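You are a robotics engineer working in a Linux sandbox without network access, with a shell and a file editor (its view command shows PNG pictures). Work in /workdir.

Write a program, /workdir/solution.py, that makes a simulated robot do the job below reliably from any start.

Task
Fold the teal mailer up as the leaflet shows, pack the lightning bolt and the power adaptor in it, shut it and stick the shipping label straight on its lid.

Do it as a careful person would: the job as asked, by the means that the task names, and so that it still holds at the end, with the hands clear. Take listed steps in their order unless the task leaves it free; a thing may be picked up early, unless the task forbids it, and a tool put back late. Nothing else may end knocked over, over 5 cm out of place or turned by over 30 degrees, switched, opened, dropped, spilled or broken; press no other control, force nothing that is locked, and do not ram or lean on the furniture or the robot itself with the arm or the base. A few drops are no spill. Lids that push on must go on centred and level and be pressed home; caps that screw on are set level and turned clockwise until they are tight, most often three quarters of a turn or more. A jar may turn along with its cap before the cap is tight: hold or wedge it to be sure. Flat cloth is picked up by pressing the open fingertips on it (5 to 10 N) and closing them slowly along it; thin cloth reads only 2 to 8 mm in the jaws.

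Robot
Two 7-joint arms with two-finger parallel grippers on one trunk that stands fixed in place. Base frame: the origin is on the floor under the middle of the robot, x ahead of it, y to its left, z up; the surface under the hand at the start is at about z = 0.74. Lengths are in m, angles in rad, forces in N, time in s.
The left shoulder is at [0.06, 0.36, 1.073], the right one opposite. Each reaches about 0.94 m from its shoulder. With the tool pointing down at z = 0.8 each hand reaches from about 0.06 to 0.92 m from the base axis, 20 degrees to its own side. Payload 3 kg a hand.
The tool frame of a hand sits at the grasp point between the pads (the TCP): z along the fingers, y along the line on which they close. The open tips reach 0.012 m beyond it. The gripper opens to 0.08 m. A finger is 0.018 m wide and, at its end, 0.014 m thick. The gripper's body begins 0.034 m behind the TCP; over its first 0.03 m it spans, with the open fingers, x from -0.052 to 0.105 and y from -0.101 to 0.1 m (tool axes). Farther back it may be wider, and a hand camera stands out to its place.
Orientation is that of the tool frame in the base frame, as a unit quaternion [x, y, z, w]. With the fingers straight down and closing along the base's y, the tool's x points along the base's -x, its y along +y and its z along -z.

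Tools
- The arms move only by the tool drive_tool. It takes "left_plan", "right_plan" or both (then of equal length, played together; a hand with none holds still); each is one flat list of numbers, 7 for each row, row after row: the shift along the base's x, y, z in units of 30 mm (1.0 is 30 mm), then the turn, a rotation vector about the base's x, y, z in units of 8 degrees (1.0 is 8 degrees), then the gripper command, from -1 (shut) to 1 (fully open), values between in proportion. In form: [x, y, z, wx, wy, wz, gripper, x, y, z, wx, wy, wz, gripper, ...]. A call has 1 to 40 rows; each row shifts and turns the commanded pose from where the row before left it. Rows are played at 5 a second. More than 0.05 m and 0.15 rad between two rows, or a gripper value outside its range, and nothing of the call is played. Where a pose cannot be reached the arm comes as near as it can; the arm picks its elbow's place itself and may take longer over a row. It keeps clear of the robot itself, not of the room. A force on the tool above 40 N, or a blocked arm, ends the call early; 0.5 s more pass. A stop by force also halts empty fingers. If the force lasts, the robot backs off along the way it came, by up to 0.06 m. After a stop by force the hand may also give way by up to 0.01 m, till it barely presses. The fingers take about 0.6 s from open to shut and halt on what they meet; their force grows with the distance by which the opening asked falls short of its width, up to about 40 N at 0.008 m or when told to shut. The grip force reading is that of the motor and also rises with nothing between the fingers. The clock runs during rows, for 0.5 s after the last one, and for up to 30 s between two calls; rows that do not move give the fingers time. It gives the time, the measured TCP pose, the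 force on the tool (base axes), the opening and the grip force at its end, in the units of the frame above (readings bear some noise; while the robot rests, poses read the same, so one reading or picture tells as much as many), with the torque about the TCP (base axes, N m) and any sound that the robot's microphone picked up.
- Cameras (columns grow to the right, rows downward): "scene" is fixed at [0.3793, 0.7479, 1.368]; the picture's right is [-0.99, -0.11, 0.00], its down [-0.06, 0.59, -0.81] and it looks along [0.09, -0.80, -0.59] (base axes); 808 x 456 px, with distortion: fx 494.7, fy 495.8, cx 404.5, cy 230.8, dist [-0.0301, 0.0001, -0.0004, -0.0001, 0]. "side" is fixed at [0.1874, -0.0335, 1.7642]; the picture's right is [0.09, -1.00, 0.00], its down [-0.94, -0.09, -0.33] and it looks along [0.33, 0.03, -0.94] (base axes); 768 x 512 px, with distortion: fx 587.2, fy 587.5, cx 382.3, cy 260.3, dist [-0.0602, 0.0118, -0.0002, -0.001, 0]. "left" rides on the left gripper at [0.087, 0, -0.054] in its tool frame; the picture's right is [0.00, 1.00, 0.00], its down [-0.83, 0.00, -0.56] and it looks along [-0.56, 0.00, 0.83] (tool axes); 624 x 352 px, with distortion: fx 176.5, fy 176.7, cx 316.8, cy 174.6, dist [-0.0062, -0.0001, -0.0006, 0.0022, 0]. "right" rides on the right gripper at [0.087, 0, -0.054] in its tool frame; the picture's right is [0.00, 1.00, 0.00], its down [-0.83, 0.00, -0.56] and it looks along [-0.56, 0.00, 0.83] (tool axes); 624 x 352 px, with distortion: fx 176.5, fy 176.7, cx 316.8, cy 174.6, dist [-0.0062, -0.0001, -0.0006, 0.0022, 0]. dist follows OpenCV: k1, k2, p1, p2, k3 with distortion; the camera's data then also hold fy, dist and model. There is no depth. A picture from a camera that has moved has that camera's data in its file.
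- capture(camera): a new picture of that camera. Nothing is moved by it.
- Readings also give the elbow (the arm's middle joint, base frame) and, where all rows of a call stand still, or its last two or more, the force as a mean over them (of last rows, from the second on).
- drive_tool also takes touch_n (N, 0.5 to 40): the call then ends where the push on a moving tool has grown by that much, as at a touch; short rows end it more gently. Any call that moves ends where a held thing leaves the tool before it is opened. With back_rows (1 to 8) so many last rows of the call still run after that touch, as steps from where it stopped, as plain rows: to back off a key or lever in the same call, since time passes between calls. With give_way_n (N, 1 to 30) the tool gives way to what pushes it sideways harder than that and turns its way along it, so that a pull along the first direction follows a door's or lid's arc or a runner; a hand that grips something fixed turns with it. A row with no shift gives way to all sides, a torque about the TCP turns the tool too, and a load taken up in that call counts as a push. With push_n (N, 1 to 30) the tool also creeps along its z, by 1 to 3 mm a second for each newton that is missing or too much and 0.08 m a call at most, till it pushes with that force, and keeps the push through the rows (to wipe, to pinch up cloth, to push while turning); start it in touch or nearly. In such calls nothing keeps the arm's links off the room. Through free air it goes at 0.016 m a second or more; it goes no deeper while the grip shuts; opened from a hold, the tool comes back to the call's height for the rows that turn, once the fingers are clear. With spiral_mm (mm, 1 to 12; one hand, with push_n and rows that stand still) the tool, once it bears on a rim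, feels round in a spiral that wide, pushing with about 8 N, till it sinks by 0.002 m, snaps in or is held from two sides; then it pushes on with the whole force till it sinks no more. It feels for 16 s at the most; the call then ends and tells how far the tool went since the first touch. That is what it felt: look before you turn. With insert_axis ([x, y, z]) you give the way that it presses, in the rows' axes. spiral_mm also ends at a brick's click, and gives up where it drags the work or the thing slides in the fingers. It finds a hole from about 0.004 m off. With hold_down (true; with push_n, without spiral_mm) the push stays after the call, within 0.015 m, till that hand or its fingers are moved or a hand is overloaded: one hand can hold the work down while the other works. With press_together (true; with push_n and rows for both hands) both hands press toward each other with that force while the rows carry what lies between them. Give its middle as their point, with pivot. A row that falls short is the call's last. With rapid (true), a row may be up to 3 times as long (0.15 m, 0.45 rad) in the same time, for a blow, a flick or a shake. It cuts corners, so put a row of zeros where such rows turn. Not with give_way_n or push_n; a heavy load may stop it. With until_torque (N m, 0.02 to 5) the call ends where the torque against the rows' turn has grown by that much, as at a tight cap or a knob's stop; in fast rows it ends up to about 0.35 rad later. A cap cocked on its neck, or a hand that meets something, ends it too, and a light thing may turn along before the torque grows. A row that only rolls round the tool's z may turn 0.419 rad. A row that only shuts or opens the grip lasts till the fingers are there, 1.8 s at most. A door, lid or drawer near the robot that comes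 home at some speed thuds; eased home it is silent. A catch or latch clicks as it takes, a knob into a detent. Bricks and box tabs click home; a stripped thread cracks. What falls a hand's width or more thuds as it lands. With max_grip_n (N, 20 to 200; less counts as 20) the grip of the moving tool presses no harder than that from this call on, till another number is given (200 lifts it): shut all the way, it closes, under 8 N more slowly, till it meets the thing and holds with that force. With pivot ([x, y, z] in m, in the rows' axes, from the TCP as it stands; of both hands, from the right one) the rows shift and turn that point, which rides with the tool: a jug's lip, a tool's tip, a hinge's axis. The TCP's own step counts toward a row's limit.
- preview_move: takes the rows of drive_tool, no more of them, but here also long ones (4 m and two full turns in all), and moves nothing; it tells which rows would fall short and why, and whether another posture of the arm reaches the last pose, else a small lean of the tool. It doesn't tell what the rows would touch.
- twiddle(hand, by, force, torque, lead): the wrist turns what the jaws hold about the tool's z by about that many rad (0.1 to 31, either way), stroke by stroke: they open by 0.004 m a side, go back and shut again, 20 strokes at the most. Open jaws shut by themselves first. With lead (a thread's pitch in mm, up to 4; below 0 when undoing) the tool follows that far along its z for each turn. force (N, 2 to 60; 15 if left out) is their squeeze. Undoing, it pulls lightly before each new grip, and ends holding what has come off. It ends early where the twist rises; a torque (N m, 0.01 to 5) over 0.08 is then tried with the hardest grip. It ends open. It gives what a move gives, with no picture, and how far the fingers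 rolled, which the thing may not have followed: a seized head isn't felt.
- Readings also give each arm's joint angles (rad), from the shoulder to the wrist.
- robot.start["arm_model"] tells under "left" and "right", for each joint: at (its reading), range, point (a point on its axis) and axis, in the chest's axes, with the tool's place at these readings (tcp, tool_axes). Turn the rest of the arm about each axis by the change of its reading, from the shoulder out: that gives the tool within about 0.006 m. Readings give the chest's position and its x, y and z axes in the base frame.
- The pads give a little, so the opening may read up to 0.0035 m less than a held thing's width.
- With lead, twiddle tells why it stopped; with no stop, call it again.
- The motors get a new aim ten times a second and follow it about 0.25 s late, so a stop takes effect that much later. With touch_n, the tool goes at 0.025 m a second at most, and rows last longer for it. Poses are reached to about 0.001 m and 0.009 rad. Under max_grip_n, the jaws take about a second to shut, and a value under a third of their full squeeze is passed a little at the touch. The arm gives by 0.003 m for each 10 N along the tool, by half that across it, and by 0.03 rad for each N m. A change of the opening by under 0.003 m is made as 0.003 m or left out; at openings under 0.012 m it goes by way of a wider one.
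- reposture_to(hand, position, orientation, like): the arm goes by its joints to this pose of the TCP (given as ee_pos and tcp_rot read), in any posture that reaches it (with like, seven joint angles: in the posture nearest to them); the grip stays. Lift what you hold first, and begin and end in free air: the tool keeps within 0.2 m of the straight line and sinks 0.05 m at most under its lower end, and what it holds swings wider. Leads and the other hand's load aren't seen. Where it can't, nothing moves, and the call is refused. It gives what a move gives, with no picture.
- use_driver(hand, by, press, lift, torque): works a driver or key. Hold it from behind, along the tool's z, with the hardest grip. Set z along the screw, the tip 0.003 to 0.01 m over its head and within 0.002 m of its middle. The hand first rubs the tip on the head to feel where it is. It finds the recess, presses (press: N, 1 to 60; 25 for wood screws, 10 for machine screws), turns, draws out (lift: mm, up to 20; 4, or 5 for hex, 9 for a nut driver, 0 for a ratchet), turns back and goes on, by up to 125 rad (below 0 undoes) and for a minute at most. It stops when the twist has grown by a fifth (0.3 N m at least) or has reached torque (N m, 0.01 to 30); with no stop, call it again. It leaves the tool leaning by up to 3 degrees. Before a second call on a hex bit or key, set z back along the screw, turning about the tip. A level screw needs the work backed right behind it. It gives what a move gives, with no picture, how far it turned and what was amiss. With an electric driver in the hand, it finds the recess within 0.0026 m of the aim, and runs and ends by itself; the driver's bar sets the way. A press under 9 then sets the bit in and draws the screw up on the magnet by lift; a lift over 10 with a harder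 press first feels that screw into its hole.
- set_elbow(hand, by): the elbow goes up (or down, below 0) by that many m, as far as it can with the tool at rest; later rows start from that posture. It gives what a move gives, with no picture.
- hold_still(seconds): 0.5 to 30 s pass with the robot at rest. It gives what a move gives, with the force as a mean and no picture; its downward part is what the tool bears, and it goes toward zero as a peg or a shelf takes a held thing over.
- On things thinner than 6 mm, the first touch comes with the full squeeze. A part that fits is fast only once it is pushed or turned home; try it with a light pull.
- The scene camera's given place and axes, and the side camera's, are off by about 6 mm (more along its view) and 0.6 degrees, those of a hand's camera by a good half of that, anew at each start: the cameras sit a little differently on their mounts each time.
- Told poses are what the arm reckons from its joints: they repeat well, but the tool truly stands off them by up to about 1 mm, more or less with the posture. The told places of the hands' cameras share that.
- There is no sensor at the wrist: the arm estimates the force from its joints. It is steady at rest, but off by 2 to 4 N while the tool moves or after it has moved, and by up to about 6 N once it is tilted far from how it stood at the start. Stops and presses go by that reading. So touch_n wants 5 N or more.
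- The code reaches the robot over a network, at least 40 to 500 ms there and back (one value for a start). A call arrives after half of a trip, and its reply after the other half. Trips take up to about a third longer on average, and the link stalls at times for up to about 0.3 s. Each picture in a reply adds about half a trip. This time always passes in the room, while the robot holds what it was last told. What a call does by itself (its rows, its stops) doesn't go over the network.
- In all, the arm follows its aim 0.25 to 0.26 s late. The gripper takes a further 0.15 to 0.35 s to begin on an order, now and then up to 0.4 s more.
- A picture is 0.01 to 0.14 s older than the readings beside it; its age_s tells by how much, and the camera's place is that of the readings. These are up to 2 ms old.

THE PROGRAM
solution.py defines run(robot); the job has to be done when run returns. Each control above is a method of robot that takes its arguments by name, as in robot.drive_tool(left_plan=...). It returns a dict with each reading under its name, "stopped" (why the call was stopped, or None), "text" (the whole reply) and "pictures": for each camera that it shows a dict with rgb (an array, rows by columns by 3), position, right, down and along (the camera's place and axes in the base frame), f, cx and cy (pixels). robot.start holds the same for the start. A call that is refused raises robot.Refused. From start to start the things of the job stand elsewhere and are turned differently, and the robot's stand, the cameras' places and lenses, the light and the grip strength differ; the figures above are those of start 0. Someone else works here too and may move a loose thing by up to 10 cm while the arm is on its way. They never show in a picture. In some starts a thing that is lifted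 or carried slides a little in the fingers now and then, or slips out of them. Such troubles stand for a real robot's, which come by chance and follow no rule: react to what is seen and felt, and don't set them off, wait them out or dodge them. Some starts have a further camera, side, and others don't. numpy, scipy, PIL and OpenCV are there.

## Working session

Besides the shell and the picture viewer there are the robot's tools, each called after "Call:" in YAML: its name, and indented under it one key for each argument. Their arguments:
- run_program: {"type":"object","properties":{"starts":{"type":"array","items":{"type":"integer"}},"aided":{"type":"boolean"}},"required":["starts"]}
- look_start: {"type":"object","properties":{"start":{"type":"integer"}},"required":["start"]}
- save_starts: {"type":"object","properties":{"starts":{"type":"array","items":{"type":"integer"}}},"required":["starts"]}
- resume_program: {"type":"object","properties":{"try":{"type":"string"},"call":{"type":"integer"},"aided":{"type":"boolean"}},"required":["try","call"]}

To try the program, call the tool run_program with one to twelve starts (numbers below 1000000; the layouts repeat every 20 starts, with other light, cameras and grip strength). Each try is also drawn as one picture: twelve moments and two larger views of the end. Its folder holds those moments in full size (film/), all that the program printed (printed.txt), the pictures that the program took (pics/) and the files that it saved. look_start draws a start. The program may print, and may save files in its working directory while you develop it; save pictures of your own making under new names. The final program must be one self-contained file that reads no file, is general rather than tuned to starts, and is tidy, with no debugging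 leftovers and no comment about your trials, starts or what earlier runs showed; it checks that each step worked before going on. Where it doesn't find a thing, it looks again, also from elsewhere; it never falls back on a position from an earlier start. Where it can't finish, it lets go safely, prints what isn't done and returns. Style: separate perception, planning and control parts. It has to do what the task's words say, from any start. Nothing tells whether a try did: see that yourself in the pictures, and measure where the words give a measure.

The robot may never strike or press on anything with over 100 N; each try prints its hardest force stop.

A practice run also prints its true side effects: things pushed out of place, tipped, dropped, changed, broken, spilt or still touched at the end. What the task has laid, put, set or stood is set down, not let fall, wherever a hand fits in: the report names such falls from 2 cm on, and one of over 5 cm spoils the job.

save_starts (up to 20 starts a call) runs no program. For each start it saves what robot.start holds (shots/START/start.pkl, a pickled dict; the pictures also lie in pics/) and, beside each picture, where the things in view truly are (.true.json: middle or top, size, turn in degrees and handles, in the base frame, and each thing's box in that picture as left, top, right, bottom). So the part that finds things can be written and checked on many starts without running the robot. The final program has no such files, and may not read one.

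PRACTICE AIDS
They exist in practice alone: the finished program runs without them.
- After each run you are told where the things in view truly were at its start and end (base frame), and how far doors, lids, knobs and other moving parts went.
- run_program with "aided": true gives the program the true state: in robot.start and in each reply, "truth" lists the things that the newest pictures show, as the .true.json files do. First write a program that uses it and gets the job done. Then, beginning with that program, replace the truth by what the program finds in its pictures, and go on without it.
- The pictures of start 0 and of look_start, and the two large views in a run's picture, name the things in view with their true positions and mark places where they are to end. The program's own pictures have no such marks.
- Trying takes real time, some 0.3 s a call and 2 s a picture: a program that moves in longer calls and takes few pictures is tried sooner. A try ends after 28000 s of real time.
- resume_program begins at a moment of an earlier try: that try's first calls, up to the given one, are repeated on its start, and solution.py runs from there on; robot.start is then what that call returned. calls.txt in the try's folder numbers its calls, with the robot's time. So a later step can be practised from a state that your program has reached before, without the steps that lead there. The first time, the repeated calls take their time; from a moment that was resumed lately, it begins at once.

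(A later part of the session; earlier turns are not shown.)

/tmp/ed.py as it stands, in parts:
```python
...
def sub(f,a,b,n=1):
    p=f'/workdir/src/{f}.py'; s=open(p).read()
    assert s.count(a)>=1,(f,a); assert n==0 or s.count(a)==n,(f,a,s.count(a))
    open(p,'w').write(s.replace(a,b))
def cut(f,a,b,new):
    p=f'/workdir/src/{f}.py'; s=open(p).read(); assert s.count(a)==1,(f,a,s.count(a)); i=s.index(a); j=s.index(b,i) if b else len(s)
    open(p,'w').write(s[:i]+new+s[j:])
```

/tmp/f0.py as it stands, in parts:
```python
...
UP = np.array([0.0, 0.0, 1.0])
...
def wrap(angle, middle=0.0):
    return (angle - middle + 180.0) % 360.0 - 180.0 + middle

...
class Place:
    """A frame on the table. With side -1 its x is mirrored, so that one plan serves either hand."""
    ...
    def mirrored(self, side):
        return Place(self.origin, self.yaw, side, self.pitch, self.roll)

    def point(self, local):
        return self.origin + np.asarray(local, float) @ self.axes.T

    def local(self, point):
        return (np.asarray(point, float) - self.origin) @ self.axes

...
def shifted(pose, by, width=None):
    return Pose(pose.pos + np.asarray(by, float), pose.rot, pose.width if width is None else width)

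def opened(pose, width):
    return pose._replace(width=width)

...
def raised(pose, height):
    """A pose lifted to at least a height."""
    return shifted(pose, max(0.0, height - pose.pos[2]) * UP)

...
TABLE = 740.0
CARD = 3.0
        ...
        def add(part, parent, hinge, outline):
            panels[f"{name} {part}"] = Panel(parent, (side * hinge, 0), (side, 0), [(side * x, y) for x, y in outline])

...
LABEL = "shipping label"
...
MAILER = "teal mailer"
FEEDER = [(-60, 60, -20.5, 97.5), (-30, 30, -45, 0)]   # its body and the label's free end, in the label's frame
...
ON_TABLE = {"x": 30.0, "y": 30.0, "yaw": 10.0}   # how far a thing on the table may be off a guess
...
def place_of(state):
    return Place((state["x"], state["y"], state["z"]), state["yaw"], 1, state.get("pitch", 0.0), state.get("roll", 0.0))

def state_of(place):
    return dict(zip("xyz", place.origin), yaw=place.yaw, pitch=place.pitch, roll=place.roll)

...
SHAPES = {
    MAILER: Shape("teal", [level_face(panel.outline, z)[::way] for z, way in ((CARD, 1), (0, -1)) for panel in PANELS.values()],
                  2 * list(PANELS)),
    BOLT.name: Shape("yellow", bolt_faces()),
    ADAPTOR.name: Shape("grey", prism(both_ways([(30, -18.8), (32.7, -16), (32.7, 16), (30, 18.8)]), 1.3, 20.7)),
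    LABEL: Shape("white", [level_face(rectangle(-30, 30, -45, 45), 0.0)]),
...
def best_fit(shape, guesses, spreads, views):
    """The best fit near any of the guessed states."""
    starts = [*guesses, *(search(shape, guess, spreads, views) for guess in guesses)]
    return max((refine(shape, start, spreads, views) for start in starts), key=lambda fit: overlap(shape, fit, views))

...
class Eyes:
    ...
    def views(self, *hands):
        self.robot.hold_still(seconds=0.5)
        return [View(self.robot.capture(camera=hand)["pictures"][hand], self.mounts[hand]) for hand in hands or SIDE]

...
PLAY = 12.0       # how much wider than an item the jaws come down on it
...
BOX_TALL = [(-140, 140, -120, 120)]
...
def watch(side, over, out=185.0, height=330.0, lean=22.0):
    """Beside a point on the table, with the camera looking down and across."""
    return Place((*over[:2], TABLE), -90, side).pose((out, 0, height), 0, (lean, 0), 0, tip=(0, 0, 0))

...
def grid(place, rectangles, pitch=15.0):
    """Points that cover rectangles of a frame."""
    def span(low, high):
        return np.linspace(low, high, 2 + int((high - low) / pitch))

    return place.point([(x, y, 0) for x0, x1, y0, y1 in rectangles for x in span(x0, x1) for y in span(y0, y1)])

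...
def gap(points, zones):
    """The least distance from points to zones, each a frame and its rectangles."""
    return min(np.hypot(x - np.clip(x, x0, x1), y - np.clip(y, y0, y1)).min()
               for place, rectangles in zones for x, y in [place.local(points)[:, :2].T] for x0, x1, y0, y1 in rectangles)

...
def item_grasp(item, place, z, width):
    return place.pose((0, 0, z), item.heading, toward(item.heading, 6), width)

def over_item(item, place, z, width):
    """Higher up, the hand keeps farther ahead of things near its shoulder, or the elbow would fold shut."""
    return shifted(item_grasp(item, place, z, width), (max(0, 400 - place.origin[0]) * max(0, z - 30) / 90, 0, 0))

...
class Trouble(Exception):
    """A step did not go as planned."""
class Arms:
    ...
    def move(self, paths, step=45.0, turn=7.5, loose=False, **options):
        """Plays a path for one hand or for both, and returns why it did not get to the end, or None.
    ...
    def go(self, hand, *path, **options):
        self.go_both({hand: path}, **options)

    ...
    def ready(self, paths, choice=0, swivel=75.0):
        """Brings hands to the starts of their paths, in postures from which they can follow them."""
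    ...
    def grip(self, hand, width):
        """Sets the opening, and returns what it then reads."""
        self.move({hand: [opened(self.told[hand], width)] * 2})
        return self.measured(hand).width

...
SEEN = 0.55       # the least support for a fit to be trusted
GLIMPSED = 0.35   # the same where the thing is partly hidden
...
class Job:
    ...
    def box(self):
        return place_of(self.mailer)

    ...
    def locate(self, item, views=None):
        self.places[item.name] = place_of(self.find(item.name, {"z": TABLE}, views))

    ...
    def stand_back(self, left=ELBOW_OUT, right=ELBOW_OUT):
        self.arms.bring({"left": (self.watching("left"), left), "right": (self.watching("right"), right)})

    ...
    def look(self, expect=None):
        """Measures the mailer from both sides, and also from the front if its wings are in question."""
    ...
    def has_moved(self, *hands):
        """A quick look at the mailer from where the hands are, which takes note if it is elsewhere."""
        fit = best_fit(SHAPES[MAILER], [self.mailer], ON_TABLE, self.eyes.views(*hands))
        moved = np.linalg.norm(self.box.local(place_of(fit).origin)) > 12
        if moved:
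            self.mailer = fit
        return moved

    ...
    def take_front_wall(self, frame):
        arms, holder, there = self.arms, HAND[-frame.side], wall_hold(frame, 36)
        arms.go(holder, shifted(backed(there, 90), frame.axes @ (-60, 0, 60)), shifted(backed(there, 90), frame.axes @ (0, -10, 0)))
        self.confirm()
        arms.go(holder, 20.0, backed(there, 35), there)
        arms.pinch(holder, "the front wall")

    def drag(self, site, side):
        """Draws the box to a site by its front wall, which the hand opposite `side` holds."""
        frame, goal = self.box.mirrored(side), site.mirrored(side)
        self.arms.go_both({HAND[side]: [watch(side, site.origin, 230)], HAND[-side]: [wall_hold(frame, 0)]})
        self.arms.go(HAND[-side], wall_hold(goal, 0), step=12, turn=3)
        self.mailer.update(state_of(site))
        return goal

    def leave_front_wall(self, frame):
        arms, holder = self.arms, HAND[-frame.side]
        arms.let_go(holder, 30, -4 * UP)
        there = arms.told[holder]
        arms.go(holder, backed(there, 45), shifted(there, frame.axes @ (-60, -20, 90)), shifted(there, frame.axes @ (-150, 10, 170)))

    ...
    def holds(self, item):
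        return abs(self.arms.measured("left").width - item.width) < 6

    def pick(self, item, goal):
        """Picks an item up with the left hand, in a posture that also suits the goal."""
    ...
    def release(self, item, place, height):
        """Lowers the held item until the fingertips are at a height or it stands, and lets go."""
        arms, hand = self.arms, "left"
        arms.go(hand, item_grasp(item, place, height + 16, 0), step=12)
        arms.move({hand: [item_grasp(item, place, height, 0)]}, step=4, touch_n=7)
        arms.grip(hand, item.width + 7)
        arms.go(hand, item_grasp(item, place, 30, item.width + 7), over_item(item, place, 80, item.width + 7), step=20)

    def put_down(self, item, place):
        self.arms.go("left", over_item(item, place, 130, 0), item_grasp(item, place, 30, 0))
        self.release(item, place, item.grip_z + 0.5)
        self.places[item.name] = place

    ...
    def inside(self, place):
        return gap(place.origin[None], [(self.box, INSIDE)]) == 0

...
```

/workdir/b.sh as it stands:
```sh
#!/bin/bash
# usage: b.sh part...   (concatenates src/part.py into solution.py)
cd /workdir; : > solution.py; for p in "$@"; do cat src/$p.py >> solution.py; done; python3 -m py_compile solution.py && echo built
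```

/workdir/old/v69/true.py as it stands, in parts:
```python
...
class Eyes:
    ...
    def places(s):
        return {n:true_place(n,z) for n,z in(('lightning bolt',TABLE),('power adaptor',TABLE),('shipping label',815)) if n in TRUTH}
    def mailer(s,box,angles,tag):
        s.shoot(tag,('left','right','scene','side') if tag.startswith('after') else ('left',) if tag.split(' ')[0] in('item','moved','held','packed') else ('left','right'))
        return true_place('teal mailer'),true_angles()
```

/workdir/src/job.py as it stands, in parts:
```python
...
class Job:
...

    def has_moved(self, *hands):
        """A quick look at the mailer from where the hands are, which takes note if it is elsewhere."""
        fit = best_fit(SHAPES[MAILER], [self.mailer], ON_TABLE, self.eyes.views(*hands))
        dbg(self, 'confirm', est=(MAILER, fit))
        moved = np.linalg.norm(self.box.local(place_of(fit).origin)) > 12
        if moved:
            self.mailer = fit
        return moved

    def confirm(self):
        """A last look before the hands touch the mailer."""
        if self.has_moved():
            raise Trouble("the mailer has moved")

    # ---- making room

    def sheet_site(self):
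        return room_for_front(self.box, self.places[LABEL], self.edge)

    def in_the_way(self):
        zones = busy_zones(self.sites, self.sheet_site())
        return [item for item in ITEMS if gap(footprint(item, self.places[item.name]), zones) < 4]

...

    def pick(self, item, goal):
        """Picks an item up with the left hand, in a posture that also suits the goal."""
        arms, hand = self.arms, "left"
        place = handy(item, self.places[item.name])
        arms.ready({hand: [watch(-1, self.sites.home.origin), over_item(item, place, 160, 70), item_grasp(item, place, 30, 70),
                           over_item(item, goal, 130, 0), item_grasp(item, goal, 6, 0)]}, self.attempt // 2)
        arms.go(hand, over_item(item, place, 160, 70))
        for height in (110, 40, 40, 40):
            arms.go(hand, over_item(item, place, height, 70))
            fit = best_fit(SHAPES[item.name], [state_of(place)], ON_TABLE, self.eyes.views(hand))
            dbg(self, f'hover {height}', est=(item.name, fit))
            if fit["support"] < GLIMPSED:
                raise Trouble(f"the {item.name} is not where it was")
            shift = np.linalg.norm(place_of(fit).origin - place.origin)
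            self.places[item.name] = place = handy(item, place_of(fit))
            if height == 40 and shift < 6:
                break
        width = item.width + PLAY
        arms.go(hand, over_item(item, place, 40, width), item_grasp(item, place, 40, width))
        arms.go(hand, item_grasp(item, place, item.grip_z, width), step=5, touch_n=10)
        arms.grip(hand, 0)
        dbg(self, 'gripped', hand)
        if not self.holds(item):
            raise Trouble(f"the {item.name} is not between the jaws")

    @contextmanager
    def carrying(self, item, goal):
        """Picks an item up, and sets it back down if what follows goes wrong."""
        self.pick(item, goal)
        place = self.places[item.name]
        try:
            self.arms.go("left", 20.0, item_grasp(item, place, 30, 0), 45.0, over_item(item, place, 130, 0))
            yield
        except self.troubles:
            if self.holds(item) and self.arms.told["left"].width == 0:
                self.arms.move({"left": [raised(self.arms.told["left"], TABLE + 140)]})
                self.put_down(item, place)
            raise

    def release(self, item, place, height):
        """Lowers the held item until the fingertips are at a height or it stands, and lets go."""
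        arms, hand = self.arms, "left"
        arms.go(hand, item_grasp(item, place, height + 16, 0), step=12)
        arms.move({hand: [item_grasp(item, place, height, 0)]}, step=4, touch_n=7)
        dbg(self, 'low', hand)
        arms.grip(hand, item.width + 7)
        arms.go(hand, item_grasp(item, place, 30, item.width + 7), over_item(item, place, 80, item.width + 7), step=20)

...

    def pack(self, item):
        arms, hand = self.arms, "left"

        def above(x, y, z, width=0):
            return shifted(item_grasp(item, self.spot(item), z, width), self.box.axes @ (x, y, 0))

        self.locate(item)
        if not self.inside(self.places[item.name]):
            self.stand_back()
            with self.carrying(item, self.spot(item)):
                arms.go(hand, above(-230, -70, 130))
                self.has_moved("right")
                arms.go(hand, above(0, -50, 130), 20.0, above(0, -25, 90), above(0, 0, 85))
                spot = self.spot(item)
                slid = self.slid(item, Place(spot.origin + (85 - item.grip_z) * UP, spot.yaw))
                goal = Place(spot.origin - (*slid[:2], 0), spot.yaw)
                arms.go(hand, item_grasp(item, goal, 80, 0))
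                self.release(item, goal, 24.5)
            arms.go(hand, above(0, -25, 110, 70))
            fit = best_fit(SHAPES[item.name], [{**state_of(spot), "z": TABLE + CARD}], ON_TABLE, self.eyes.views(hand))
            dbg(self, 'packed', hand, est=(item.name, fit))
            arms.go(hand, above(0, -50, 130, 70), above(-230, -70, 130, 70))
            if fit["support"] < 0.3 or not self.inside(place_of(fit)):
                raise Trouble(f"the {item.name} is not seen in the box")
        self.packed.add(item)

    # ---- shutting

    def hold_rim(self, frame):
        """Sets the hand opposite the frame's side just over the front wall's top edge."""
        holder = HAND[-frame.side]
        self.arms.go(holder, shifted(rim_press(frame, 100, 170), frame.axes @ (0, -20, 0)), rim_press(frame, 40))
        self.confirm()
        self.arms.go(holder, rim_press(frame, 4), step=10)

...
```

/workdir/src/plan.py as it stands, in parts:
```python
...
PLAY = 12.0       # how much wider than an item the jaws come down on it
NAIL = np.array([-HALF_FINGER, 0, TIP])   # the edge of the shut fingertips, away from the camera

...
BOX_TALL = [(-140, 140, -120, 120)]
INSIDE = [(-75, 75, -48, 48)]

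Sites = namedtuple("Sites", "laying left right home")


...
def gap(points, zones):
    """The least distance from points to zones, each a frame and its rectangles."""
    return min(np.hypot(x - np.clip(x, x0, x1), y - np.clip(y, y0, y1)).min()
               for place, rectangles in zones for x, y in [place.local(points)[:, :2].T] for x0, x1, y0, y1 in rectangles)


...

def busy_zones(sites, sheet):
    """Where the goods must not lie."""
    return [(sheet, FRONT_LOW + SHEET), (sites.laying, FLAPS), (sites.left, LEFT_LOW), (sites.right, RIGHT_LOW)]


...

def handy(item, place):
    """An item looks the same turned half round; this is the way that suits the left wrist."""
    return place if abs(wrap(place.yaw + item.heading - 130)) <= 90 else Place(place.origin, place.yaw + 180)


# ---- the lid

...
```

```bash
cd /workdir; cat > /tmp/e1.py <<'P'
exec(open('tools/ed.py').read())
sub('plan', '''INSIDE = [(-75, 75, -48, 48)]
''', '''INSIDE = [(-75, 75, -48, 48)]
UPRIGHT = [(-97, 97, -58, 58), (-137, 137, 50, 62)]     # the open box and its lid
HAND_BODY = [(-35, 45, -101, 101), (0, 125, -30, 30)]   # from above, with x toward its camera
''')
sub('plan', '''    return min(np.hypot(x - np.clip(x, x0, x1), y - np.clip(y, y0, y1)).min()
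               for place, rectangles in zones for x, y in [place.local(points)[:, :2].T] for x0, x1, y0, y1 in rectangles)
''', '''    gaps = [np.hypot(x - np.clip(x, x0, x1), y - np.clip(y, y0, y1)).min()
            for place, rectangles in zones for x, y in [place.local(points)[:, :2].T] for x0, x1, y0, y1 in rectangles]
    return min(gaps, default=np.inf)
''')
sub('plan', '''def busy_zones(sites, sheet):''', '''def room_for_item(item, place, box, label, edge):
    """The nearest place for the open box at which a hand has room to pick an item up."""
    feeder = grid(label, FEEDER)
    for shift in sorted(((x, y, 0) for x in range(-60, 1, 20) for y in range(-160, 161, 20)), key=np.linalg.norm):
        site = Place(box.origin + shift, box.yaw)
        free = site.origin[0] > max(410, edge + 70) and gap(feeder, [(site, BOX_TALL)]) > 10
        zones = [(site, UPRIGHT)]
        if (free or not any(shift)) and hand_room(item, handy(item, place, zones), zones) > (20 if any(shift) else 5):
            return site
    return box


def busy_zones(sites, sheet):''')
cut('plan', 'def handy(item, place):', '# ---- the lid', '''def hand_room(item, place, zones):
    """How far the hand that grasps an item stays from the zones."""
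    return gap(grid(Place(place.origin, place.yaw + item.heading), HAND_BODY), zones)


def handy(item, place, zones=()):
    """An item looks the same turned half round; this is the way that leaves the hand room, or else suits its wrist."""
    return max(place, Place(place.origin, place.yaw + 180),
               key=lambda way: (min(hand_room(item, way, zones), 21), -abs(wrap(way.yaw + item.heading - 130))))


def lane(item, place, box, spot):
    """From over an item's place to the open side of the box, round the lid that stands up."""
    start = over_item(item, place, 130, 0)
    return [shifted(start, box.axes @ (min(0, -LANE - box.local(start.pos)[0]), 0, 0)),
            item_grasp(item, Place(box.point((-LANE, -40, 0)), spot.yaw), 130, 0)]


''')
sub('plan', '''NAIL = np.array''', '''LANE = 265.0      # how far beside the box's middle a hand gets past the open lid
OVER_LID = 270.0  # how high it gets over it
NAIL = np.array''')

cut('job', '    def has_moved(self, *hands):', '    # ---- making room', '''    def has_moved(self, *hands):
        """A quick look at the mailer from where the hands are, which takes note if it is clearly seen elsewhere."""
        fit = best_fit(SHAPES[MAILER], [self.mailer], ON_TABLE, self.eyes.views(*hands))
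        dbg(self, 'confirm', est=(MAILER, fit))
        moved = np.linalg.norm(self.box.local(place_of(fit).origin)) > 12
        if moved and fit["support"] > SEEN:
            self.mailer = fit
        return moved or fit["support"] < GLIMPSED

    def confirm(self, *hands):
        """A last look before the hands get to the mailer."""
        if self.has_moved(*hands):
            raise Trouble("the mailer has moved")

''')
cut('job', '    def pick(self, item, goal):', '    def release(self', '''    def pick(self, item, goal):
        """Picks an item up with the left hand, in a posture that also suits the goal."""
        arms, hand = self.arms, "left"
        place = handy(item, self.places[item.name], [(self.box, UPRIGHT)] if self.locked else [])
        over = over_item(item, place, 160, 70)
        way = [raised(over, TABLE + OVER_LID), over]
        arms.ready({hand: [watch(-1, self.sites.home.origin), *way, item_grasp(item, place, 30, 70),
                           over_item(item, goal, 130, 0), item_grasp(item, goal, 6, 0)]}, self.attempt // 2)
        arms.go(hand, *way)
        for height in (110, 40, 40, 40):
            arms.go(hand, over_item(item, place, height, 70))
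            fit = best_fit(SHAPES[item.name], [state_of(place)], ON_TABLE, self.eyes.views(hand))
            dbg(self, f'hover {height}', est=(item.name, fit))
            shift = np.linalg.norm(place_of(fit).origin - place.origin)
            if fit["support"] < GLIMPSED or shift > 25:
                raise Trouble(f"the {item.name} is not where it was")
            self.places[item.name] = place = place_of(fit)
            if height == 40 and shift < 6:
                break
        width = item.width + PLAY
        arms.go(hand, over_item(item, place, 40, width), item_grasp(item, place, 40, width))
        arms.go(hand, item_grasp(item, place, item.grip_z, width), step=5, touch_n=10)
        arms.grip(hand, 0)
        dbg(self, 'gripped', hand)
        if not self.holds(item):
            raise Trouble(f"the {item.name} is not between the jaws")

    @contextmanager
    def carrying(self, item, goal):
        """Picks an item up, and sets it back down if what follows goes wrong."""
        self.pick(item, goal)
        arms, place = self.arms, self.places[item.name]
        lifted = over_item(item, place, 130, 0)
        try:
            arms.go("left", 20.0, item_grasp(item, place, 30, 0), 45.0, lifted)
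            yield
        except self.troubles:
            if self.holds(item) and arms.told["left"].width == 0:
                arms.move({"left": [raised(pose, TABLE + OVER_LID) for pose in (arms.told["left"], lifted)]})
                self.put_down(item, place)
            raise

''')
cut('job', '    def pack(self, item):', '    # ---- shutting', '''    def give_room(self, item):
        """Draws the box away from an item that lies too near it for the hand."""
        site = room_for_item(item, self.places[item.name], self.box, self.places[LABEL], self.edge)
        if np.any(site.origin != self.box.origin):
            dbg(self, f'room {site.origin}')
            self.take_front_wall(self.box.mirrored(-1))
            self.leave_front_wall(self.drag(site, -1))
            self.look()
            self.locate(item)
            self.stand_back()

    def pack(self, item):
        arms, hand = self.arms, "left"

        def above(y, z, width=0):
            return shifted(item_grasp(item, spot, z, width), self.box.axes @ (0, y, 0))

        self.locate(item)
        if not self.inside(self.places[item.name]):
            self.stand_back()
            self.give_room(item)
            spot = self.spot(item)
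            with self.carrying(item, spot):
                beside, before = lane(item, self.places[item.name], self.box, spot)
                arms.go(hand, beside, before)
                self.confirm("right")
                arms.go(hand, above(-50, 130), 20.0, above(-25, 90), above(0, 85))
                slid = self.slid(item, Place(spot.origin + (85 - item.grip_z) * UP, spot.yaw))
                goal = Place(spot.origin - (*slid[:2], 0), spot.yaw)
                arms.go(hand, item_grasp(item, goal, 80, 0))
                self.release(item, goal, 24.5)
            arms.go(hand, above(-25, 110, 70))
            fit = best_fit(SHAPES[item.name], [{**state_of(spot), "z": TABLE + CARD}], ON_TABLE, self.eyes.views(hand))
            dbg(self, 'packed', hand, est=(item.name, fit))
            arms.go(hand, above(-50, 130, 70), opened(before, 70))
            if fit["support"] < 0.3 or not self.inside(place_of(fit)):
                raise Trouble(f"the {item.name} is not seen in the box")
        self.packed.add(item)

''')
P
cat tools/ed.py; python3 /tmp/e1.py; ./b.sh geo card see plan ctl job dev m1; grep -n "hover" runs/10[0-3]*/dbg.txt | sed -e 's/.*start//' | head -40
```

```text
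import re
def sub(f,a,b,n=1):
    p=f'/workdir/src/{f}.py'; s=open(p).read()
    assert s.count(a)>=1,(f,a); assert n==0 or s.count(a)==n,(f,a,s.count(a))
    open(p,'w').write(s.replace(a,b))
def cut(f,a,b,new):
    p=f'/workdir/src/{f}.py'; s=open(p).read(); assert s.count(a)==1,(f,a,s.count(a)); i=s.index(a); j=s.index(b,i) if b else len(s)
    open(p,'w').write(s[:i]+new+s[j:])
built
306/dbg.txt:11:37 #24 hover 110: sup 0.79 at(574,371,40) err(0.3,0.5,0.6)
306/dbg.txt:12:40 #27 hover 40: sup 0.53 at(574,372,41) err(-0.3,1.0,2.1)
316/dbg.txt:11:34 #24 hover 110: sup 0.82 at(536,266,-144) err(-1.0,-0.8,0.7)
316/dbg.txt:12:37 #27 hover 40: sup 0.64 at(537,266,-144) err(0.1,-0.5,0.5)
306/dbg.txt:11:37 #24 hover 110: sup 0.79 at(574,371,40) err(-0.2,0.3,1.4)
306/dbg.txt:12:44 #27 hover 40: sup 0.66 at(573,371,220) err(-1.3,0.1,0.6)
306/dbg.txt:76:505 #243 hover 110: sup 0.90 at(745,174,9) err(1.3,0.4,1.9)
306/dbg.txt:77:507 #246 hover 40: sup 0.64 at(745,174,8) err(0.8,0.4,1.4)
306/dbg.txt:87:556 #282 hover 110: sup 1.00 at(660,316,-90) err(-0.7,-2.6,0.2)
306/dbg.txt:88:559 #285 hover 40: sup 0.63 at(661,319,-88) err(-0.4,-0.2,1.8)
310/dbg.txt:11:34 #25 hover 110: sup 0.93 at(510,252,-114) err(0.5,-1.3,-0.8)
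310/dbg.txt:12:36 #28 hover 40: sup 0.53 at(511,252,-111) err(0.7,-1.1,1.8)
310/dbg.txt:77:506 #249 hover 110: sup 0.75 at(310,343,-85) err(0.3,-3.0,1.6)
310/dbg.txt:82:535 #268 hover 110: sup 0.70 at(311,343,-85) err(0.5,-3.0,2.0)
310/dbg.txt:83:541 #271 hover 40: sup 0.68 at(310,344,-86) err(0.2,-2.3,1.2)
310/dbg.txt:93:590 #308 hover 110: sup 0.81 at(681,280,-46) err(0.6,-1.4,0.2)
310/dbg.txt:94:592 #311 hover 40: sup 0.59 at(681,280,-46) err(1.2,-1.4,0.1)
313/dbg.txt:11:42 #25 hover 110: sup 0.89 at(588,244,-1) err(0.4,-0.5,1.0)
313/dbg.txt:12:45 #28 hover 40: sup 0.74 at(623,299,2) err(-0.5,-0.8,2.3)
313/dbg.txt:13:48 #31 hover 40: sup 0.63 at(622,300,1) err(-0.8,-0.1,1.2)
313/dbg.txt:18:77 #48 hover 110: sup 0.73 at(418,264,-39) err(1.1,-1.5,-0.0)
313/dbg.txt:19:80 #51 hover 40: sup 0.66 at(419,264,-38) err(1.6,-1.1,1.3)
313/dbg.txt:26:110 #69 hover 110: sup 0.73 at(411,254,-36) err(1.5,-1.8,-0.1)
313/dbg.txt:27:113 #72 hover 40: sup 0.51 at(412,254,-35) err(2.2,-1.7,1.0)
313/dbg.txt:86:597 #280 hover 110: sup 0.91 at(621,401,1) err(-0.4,-0.5,1.3)
313/dbg.txt:87:600 #283 hover 40: sup 0.59 at(620,401,1) err(-0.9,-0.1,0.8)
313/dbg.txt:97:655 #319 hover 110: sup 0.67 at(680,260,-45) err(1.2,-1.6,0.6)
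313/dbg.txt:98:658 #322 hover 40: sup 0.43 at(681,261,-45) err(1.9,-1.1,0.6)
313/dbg.txt:104:690 #343 hover 110: sup 0.66 at(680,260,-45) err(1.0,-1.6,0.7)
313/dbg.txt:105:693 #346 hover 40: sup 0.46 at(681,261,-46) err(2.2,-1.4,0.4)
313/dbg.txt:111:727 #368 hover 110: sup 0.68 at(680,260,-46) err(1.3,-1.7,0.5)
313/dbg.txt:112:730 #371 hover 40: sup 0.45 at(681,261,-45) err(2.0,-0.9,0.7)
313/dbg.txt:118:764 #393 hover 110: sup 0.68 at(680,260,-45) err(1.0,-1.8,0.7)
313/dbg.txt:119:767 #396 hover 40: sup 0.53 at(681,261,-45) err(1.9,-1.4,0.8)
313/dbg.txt:125:807 #419 hover 110: sup 0.64 at(680,260,-45) err(1.0,-1.7,0.7)
313/dbg.txt:126:810 #422 hover 40: sup 0.44 at(681,261,-45) err(1.7,-1.4,0.6)
313/dbg.txt:132:855 #445 hover 110: sup 0.63 at(680,260,-45) err(1.1,-1.6,0.7)
313/dbg.txt:133:858 #448 hover 40: sup 0.45 at(681,261,-45) err(1.8,-1.1,0.6)
313/dbg.txt:139:899 #471 hover 110: sup 0.73 at(680,260,-45) err(0.6,-2.1,0.9)
313/dbg.txt:140:902 #474 hover 40: sup 0.33 at(680,260,-46) err(0.7,-2.3,0.4)
```

Call:
run_program:
  starts: [414,415,413,410]
  aided: true

```text
start 414: the program ran to its end; ended at 1013 s after 511 calls; force stops 1, the hardest at 40 N; side effects: none; picture: runs/107_start414/film.png
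truly, at the start (base frame, m): teal mailer middle [0.344, -0.038, 0.741], turned -87.0 degrees; lightning bolt middle [0.399, 0.246, 0.748], turned 169.0 degrees; teal mailer inside top [0.348, -0.038, 0.743], turned -87.0 degrees; power adaptor middle [0.559, 0.179, 0.751], turned -84.0 degrees; shipping label middle [0.541, -0.337, 0.815], turned -114.0 degrees; label feeder middle [0.576, -0.353, 0.777], turned -114.0 degrees; teal mailer right lid wing middle [0.524, -0.135, 0.741], turned to 0.0 degrees (shut 90.0, open 0.0); teal mailer right back ear middle [0.436, -0.149, 0.741], turned to 0.0 degrees (shut 90.0, open 0.0); teal mailer right inner wall middle [0.354, -0.232, 0.741], turned to 0.0 degrees (shut 90.0, open 0.0); teal mailer right wall top middle [0.352, -0.198, 0.741], turned to 0.0 degrees (shut 90.0, open 0.0); teal mailer left lid wing middle [0.513, 0.076, 0.741], turned to 0.0 degrees (shut 90.0, open 0.0); teal mailer right outer wall middle [0.35, -0.163, 0.741], turned to -0.0 degrees (shut 90.0, open 0.0); teal mailer lid middle [0.518, -0.029, 0.741], turned to -0.0 degrees (shut 90.0, open 0.0); teal mailer back wall middle [0.432, -0.034, 0.741], turned to -0.0 degrees (shut 90.0, open 0.0); pink neon reel middle [0.825, 0.28, 0.758], turned 12.0 degrees; teal mailer left back ear middle [0.425, 0.081, 0.741], turned to 0.0 degrees (shut 90.0, open 0.0)
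truly, at the end (base frame, m): teal mailer middle [0.475, 0.01, 0.741], turned -94.0 degrees; lightning bolt middle [0.478, 0.033, 0.751], turned 132.0 degrees; teal mailer inside top [0.479, 0.009, 0.743], turned -94.0 degrees; power adaptor middle [0.469, -0.03, 0.754], turned 176.0 degrees; shipping label middle [0.473, -0.011, 0.804], turned -94.0 degrees; teal mailer right wall top middle [0.468, -0.08, 0.805], turned to 88.4 degrees (shut 90.0, open 0.0); teal mailer left wall top middle [0.481, 0.1, 0.805], turned to 87.8 degrees (shut 90.0, open 0.0); teal mailer right lid wing middle [0.47, -0.071, 0.779], turned to 92.4 degrees (shut 90.0, open 0.0); teal mailer left lid wing middle [0.481, 0.089, 0.779], turned to 94.5 degrees (shut 90.0, open 0.0); teal mailer right outer wall middle [0.468, -0.084, 0.773], turned to 89.6 degrees (shut 90.0, open 0.0); teal mailer left outer wall middle [0.481, 0.103, 0.773], turned to 89.6 degrees (shut 90.0, open 0.0); teal mailer right inner wall middle [0.469, -0.077, 0.774], turned to 90.9 degrees (shut 90.0, open 0.0); teal mailer left inner wall middle [0.481, 0.096, 0.774], turned to 91.5 degrees (shut 90.0, open 0.0); teal mailer right back ear middle [0.499, -0.082, 0.771], turned to 89.5 degrees (shut 90.0, open 0.0); teal mailer left front ear middle [0.449, 0.102, 0.772], turned to 89.5 degrees (shut 90.0, open 0.0); teal mailer right front ear middle [0.437, -0.078, 0.772], turned to 89.5 degrees (shut 90.0, open 0.0)
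truly, parts that move: teal mailer right lid wing turns from 90 (shut) to 0 (open) degrees: 0 at the start, -0.5 to 160 on the way, 92.4 at the end; teal mailer right back ear turns from 90 (shut) to 0 (open) degrees: 0 at the start, -16.1 to 153.4 on the way, 89.5 at the end; teal mailer right inner wall turns from 90 (shut) to 0 (open) degrees: 0 at the start, -0.3 to 110.7 on the way, 90.9 at the end; teal mailer right wall top turns from 90 (shut) to 0 (open) degrees: 0 at the start, -0.5 to 98.5 on the way, 88.4 at the end; teal mailer left lid wing turns from 90 (shut) to 0 (open) degrees: 0 at the start, -32.9 to 163.6 on the way, 94.5 at the end; teal mailer right outer wall turns from 90 (shut) to 0 (open) degrees: -0 at the start, -2.6 to 90.4 on the way, 89.6 at the end; teal mailer lid turns from 90 (shut) to 0 (open) degrees: -0 at the start, -0.2 to 91.5 on the way, 91.5 at the end; teal mailer back wall turns from 90 (shut) to 0 (open) degrees: -0 at the start, -0.2 to 143.6 on the way, 90.9 at the end
Trouble in making room: the power adaptor is not where it was

start 415: the program ran to its end; ended at 291 s after 137 calls; force stops 0; side effects: none; picture: runs/107_start415/film.png
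truly, at the start (base frame, m): teal mailer middle [0.54, 0.119, 0.741], turned -104.0 degrees; lightning bolt middle [0.76, 0.286, 0.748], turned 38.0 degrees; teal mailer inside top [0.544, 0.118, 0.743], turned -104.0 degrees; power adaptor middle [0.825, 0.162, 0.751], turned 58.0 degrees; shipping label middle [0.676, -0.284, 0.815], turned -84.0 degrees; teal mailer left inner wall middle [0.588, 0.307, 0.741], turned to 0.0 degrees (shut 90.0, open 0.0); label feeder middle [0.713, -0.28, 0.777], turned -84.0 degrees; teal mailer left wall top middle [0.58, 0.273, 0.741], turned to 0.0 degrees (shut 90.0, open 0.0); teal mailer left outer wall middle [0.571, 0.24, 0.741], turned to -0.0 degrees (shut 90.0, open 0.0); teal mailer left front ear middle [0.485, 0.251, 0.741], turned to -0.0 degrees (shut 90.0, open 0.0); teal mailer right lid wing middle [0.683, -0.027, 0.741], turned to 0.0 degrees (shut 90.0, open 0.0); teal mailer right back ear middle [0.596, -0.014, 0.741], turned to 0.0 degrees (shut 90.0, open 0.0); teal mailer left back ear middle [0.653, 0.208, 0.741], turned to 0.0 degrees (shut 90.0, open 0.0); teal mailer right inner wall middle [0.492, -0.07, 0.741], turned to 0.0 degrees (shut 90.0, open 0.0); teal mailer right wall top middle [0.501, -0.036, 0.741], turned to 0.0 degrees (shut 90.0, open 0.0); teal mailer right outer wall middle [0.509, -0.003, 0.741], turned to -0.0 degrees (shut 90.0, open 0.0)
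truly, at the end (base frame, m): teal mailer middle [0.54, 0.119, 0.741], turned -104.0 degrees; lightning bolt middle [0.76, 0.286, 0.748], turned 38.0 degrees; teal mailer inside top [0.544, 0.118, 0.743], turned -104.0 degrees; power adaptor middle [0.825, 0.162, 0.751], turned 58.0 degrees; shipping label middle [0.676, -0.284, 0.815], turned -84.0 degrees; teal mailer left inner wall middle [0.588, 0.307, 0.741], turned to 0.0 degrees (shut 90.0, open 0.0); teal mailer right inner wall middle [0.492, -0.07, 0.741], turned to 0.0 degrees (shut 90.0, open 0.0); teal mailer left wall top middle [0.58, 0.273, 0.741], turned to 0.0 degrees (shut 90.0, open 0.0); teal mailer right wall top middle [0.501, -0.036, 0.741], turned to 0.0 degrees (shut 90.0, open 0.0); teal mailer left outer wall middle [0.571, 0.24, 0.741], turned to -0.0 degrees (shut 90.0, open 0.0); teal mailer right outer wall middle [0.509, -0.003, 0.741], turned to -0.0 degrees (shut 90.0, open 0.0); teal mailer left front ear middle [0.485, 0.251, 0.741], turned to -0.0 degrees (shut 90.0, open 0.0); teal mailer right back ear middle [0.596, -0.014, 0.741], turned to 0.0 degrees (shut 90.0, open 0.0); teal mailer right front ear middle [0.428, 0.029, 0.741], turned to -0.0 degrees (shut 90.0, open 0.0); teal mailer left back ear middle [0.653, 0.208, 0.741], turned to 0.0 degrees (shut 90.0, open 0.0); teal mailer right lid wing middle [0.683, -0.027, 0.741], turned to 0.0 degrees (shut 90.0, open 0.0)
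truly, parts that move: teal mailer left inner wall turns from 90 (shut) to 0 (open) degrees: 0 at the start, 0 to 0 on the way, 0 at the end; teal mailer left wall top turns from 90 (shut) to 0 (open) degrees: 0 at the start, 0 to 0 on the way, 0 at the end; teal mailer left outer wall turns from 90 (shut) to 0 (open) degrees: -0 at the start, -0 to -0 on the way, -0 at the end; teal mailer left front ear turns from 90 (shut) to 0 (open) degrees: -0 at the start, -0 to -0 on the way, -0 at the end; teal mailer right lid wing turns from 90 (shut) to 0 (open) degrees: 0 at the start, 0 to 0 on the way, 0 at the end; teal mailer right back ear turns from 90 (shut) to 0 (open) degrees: 0 at the start, 0 to 0 on the way, 0 at the end; teal mailer left back ear turns from 90 (shut) to 0 (open) degrees: 0 at the start, 0 to 0 on the way, 0 at the end; teal mailer right inner wall turns from 90 (shut) to 0 (open) degrees: 0 at the start, 0 to 0 on the way, 0 at the end
Trouble in making room: a hand fell short of its pose
Trouble in making room: a hand fell short of its pose
Trouble in making room: a hand fell short of its pose
Trouble in making room: a hand fell short of its pose
Trouble in making room: a hand fell short of its pose
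Trouble in making room: a hand fell short of its pose
Trouble in making room: a hand fell short of its pose
NOT DONE making room

start 413: the program ran to its end; ended at 1049 s after 521 calls; force stops 0; side effects: none; picture: runs/107_start413/film.png
truly, at the start (base frame, m): teal mailer middle [0.335, -0.046, 0.741], turned -76.0 degrees; lightning bolt middle [0.588, 0.245, 0.748], turned 178.0 degrees; teal mailer inside top [0.339, -0.045, 0.743], turned -76.0 degrees; power adaptor middle [0.417, 0.265, 0.751], turned 141.0 degrees; shipping label middle [0.457, -0.395, 0.815], turned -69.0 degrees; label feeder middle [0.492, -0.381, 0.777], turned -69.0 degrees; teal mailer right back ear middle [0.446, -0.138, 0.741], turned to 0.0 degrees (shut 90.0, open 0.0); pink neon reel middle [0.775, 0.33, 0.758], turned 12.0 degrees; teal mailer right inner wall middle [0.38, -0.235, 0.741], turned to 0.0 degrees (shut 90.0, open 0.0); teal mailer right lid wing middle [0.529, -0.108, 0.741], turned to 0.0 degrees (shut 90.0, open 0.0); teal mailer right wall top middle [0.372, -0.202, 0.741], turned to 0.0 degrees (shut 90.0, open 0.0); teal mailer right outer wall middle [0.364, -0.168, 0.741], turned to -0.0 degrees (shut 90.0, open 0.0); teal mailer left lid wing middle [0.48, 0.097, 0.741], turned to 0.0 degrees (shut 90.0, open 0.0); teal mailer back wall middle [0.421, -0.026, 0.741], turned to -0.0 degrees (shut 90.0, open 0.0); teal mailer lid middle [0.505, -0.005, 0.741], turned to -0.0 degrees (shut 90.0, open 0.0); teal mailer left back ear middle [0.392, 0.086, 0.741], turned to 0.0 degrees (shut 90.0, open 0.0)
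truly, at the end (base frame, m): teal mailer middle [0.476, 0.006, 0.741], turned -93.0 degrees; lightning bolt middle [0.477, 0.029, 0.751], turned 132.0 degrees; teal mailer inside top [0.48, 0.006, 0.743], turned -93.0 degrees; power adaptor middle [0.471, -0.033, 0.754], turned 176.0 degrees; shipping label middle [0.478, -0.015, 0.804], turned -93.0 degrees; teal mailer left wall top middle [0.481, 0.097, 0.805], turned to 87.2 degrees (shut 90.0, open 0.0); teal mailer right wall top middle [0.471, -0.084, 0.804], turned to 90.8 degrees (shut 90.0, open 0.0); teal mailer left lid wing middle [0.482, 0.087, 0.779], turned to 92.0 degrees (shut 90.0, open 0.0); teal mailer right lid wing middle [0.473, -0.074, 0.779], turned to 92.4 degrees (shut 90.0, open 0.0); teal mailer left outer wall middle [0.482, 0.1, 0.773], turned to 89.6 degrees (shut 90.0, open 0.0); teal mailer right outer wall middle [0.471, -0.087, 0.773], turned to 89.6 degrees (shut 90.0, open 0.0); teal mailer left inner wall middle [0.481, 0.093, 0.774], turned to 92.1 degrees (shut 90.0, open 0.0); teal mailer right inner wall middle [0.471, -0.08, 0.773], turned to 88.6 degrees (shut 90.0, open 0.0); teal mailer left front ear middle [0.45, 0.098, 0.772], turned to 89.5 degrees (shut 90.0, open 0.0); teal mailer right back ear middle [0.502, -0.085, 0.771], turned to 89.5 degrees (shut 90.0, open 0.0); teal mailer left back ear middle [0.512, 0.095, 0.771], turned to 89.5 degrees (shut 90.0, open 0.0)
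truly, parts that move: teal mailer right back ear turns from 90 (shut) to 0 (open) degrees: 0 at the start, -15 to 151.1 on the way, 89.5 at the end; teal mailer right inner wall turns from 90 (shut) to 0 (open) degrees: 0 at the start, -0.1 to 95.8 on the way, 88.6 at the end; teal mailer right lid wing turns from 90 (shut) to 0 (open) degrees: 0 at the start, -0.5 to 160.3 on the way, 92.4 at the end; teal mailer right wall top turns from 90 (shut) to 0 (open) degrees: 0 at the start, -0.3 to 99 on the way, 90.8 at the end; teal mailer right outer wall turns from 90 (shut) to 0 (open) degrees: -0 at the start, -2.3 to 90.1 on the way, 89.6 at the end; teal mailer left lid wing turns from 90 (shut) to 0 (open) degrees: 0 at the start, -38.4 to 159.5 on the way, 92 at the end; teal mailer back wall turns from 90 (shut) to 0 (open) degrees: -0 at the start, -0.3 to 143.3 on the way, 90.9 at the end; teal mailer lid turns from 90 (shut) to 0 (open) degrees: -0 at the start, -0 to 91.5 on the way, 91.5 at the end

start 410: the program ran to its end; ended at 1009 s after 508 calls; force stops 0; side effects: none; picture: runs/107_start410/film.png
truly, at the start (base frame, m): teal mailer middle [0.324, 0.005, 0.741], turned -91.0 degrees; lightning bolt middle [0.31, 0.346, 0.748], turned -87.0 degrees; teal mailer inside top [0.328, 0.005, 0.743], turned -91.0 degrees; power adaptor middle [0.51, 0.253, 0.751], turned -113.0 degrees; shipping label middle [0.478, -0.296, 0.815], turned -114.0 degrees; mailer leaflet middle [0.776, -0.063, 0.873], turned -89.0 degrees; teal mailer tuck flap middle [0.581, 0.0, 0.741], turned to -0.0 degrees (shut 90.0, open 0.0); teal mailer right lid wing middle [0.497, -0.103, 0.741], turned to 0.0 degrees (shut 90.0, open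 0.0); teal mailer lid middle [0.498, 0.002, 0.741], turned to -0.0 degrees (shut 90.0, open 0.0); label feeder middle [0.512, -0.311, 0.777], turned -114.0 degrees; teal mailer right back ear middle [0.408, -0.111, 0.741], turned to 0.0 degrees (shut 90.0, open 0.0); teal mailer back wall middle [0.412, 0.004, 0.741], turned to -0.0 degrees (shut 90.0, open 0.0); teal mailer left lid wing middle [0.501, 0.107, 0.741], turned to 0.0 degrees (shut 90.0, open 0.0); pink neon reel middle [0.775, 0.38, 0.758], turned 12.0 degrees; teal mailer right outer wall middle [0.321, -0.119, 0.741], turned to -0.0 degrees (shut 90.0, open 0.0); teal mailer right wall top middle [0.321, -0.154, 0.741], turned to 0.0 degrees (shut 90.0, open 0.0)
truly, at the end (base frame, m): teal mailer middle [0.475, 0.009, 0.741], turned -91.0 degrees; lightning bolt middle [0.473, 0.032, 0.751], turned -47.0 degrees; teal mailer inside top [0.479, 0.009, 0.743], turned -91.0 degrees; power adaptor middle [0.467, -0.029, 0.754], turned -2.0 degrees; shipping label middle [0.475, -0.014, 0.806], turned -91.0 degrees; teal mailer left wall top middle [0.477, 0.099, 0.805], turned to 87.0 degrees (shut 90.0, open 0.0); teal mailer right wall top middle [0.473, -0.081, 0.805], turned to 88.7 degrees (shut 90.0, open 0.0); teal mailer left lid wing middle [0.477, 0.09, 0.781], turned to 93.8 degrees (shut 90.0, open 0.0); teal mailer right lid wing middle [0.474, -0.071, 0.781], turned to 93.6 degrees (shut 90.0, open 0.0); teal mailer left outer wall middle [0.477, 0.103, 0.773], turned to 89.6 degrees (shut 90.0, open 0.0); teal mailer right outer wall middle [0.473, -0.084, 0.773], turned to 89.6 degrees (shut 90.0, open 0.0); teal mailer left inner wall middle [0.477, 0.095, 0.774], turned to 92.3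 degrees (shut 90.0, open 0.0); teal mailer right inner wall middle [0.474, -0.077, 0.774], turned to 90.6 degrees (shut 90.0, open 0.0); teal mailer left front ear middle [0.445, 0.1, 0.772], turned to 89.5 degrees (shut 90.0, open 0.0); teal mailer left back ear middle [0.508, 0.099, 0.771], turned to 89.5 degrees (shut 90.0, open 0.0); teal mailer right back ear middle [0.505, -0.082, 0.771], turned to 89.5 degrees (shut 90.0, open 0.0)
truly, parts that move: teal mailer tuck flap turns from 90 (shut) to 0 (open) degrees: -0 at the start, -0 to 121.5 on the way, 90 at the end; teal mailer right lid wing turns from 90 (shut) to 0 (open) degrees: 0 at the start, -0.6 to 161.3 on the way, 93.6 at the end; teal mailer lid turns from 90 (shut) to 0 (open) degrees: -0 at the start, -0.1 to 89.6 on the way, 89.6 at the end; teal mailer right back ear turns from 90 (shut) to 0 (open) degrees: 0 at the start, -16.4 to 151.8 on the way, 89.5 at the end; teal mailer back wall turns from 90 (shut) to 0 (open) degrees: -0 at the start, -0.2 to 143.7 on the way, 90.8 at the end; teal mailer left lid wing turns from 90 (shut) to 0 (open) degrees: 0 at the start, -36.1 to 162.3 on the way, 93.8 at the end; teal mailer right outer wall turns from 90 (shut) to 0 (open) degrees: -0 at the start, -2.9 to 90.4 on the way, 89.6 at the end; teal mailer right wall top turns from 90 (shut) to 0 (open) degrees: 0 at the start, -0.7 to 98.7 on the way, 88.7 at the end
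Trouble in packing the lightning bolt: a hand fell short of its pose
Trouble in packing the power adaptor: the power adaptor is not seen in the box
```

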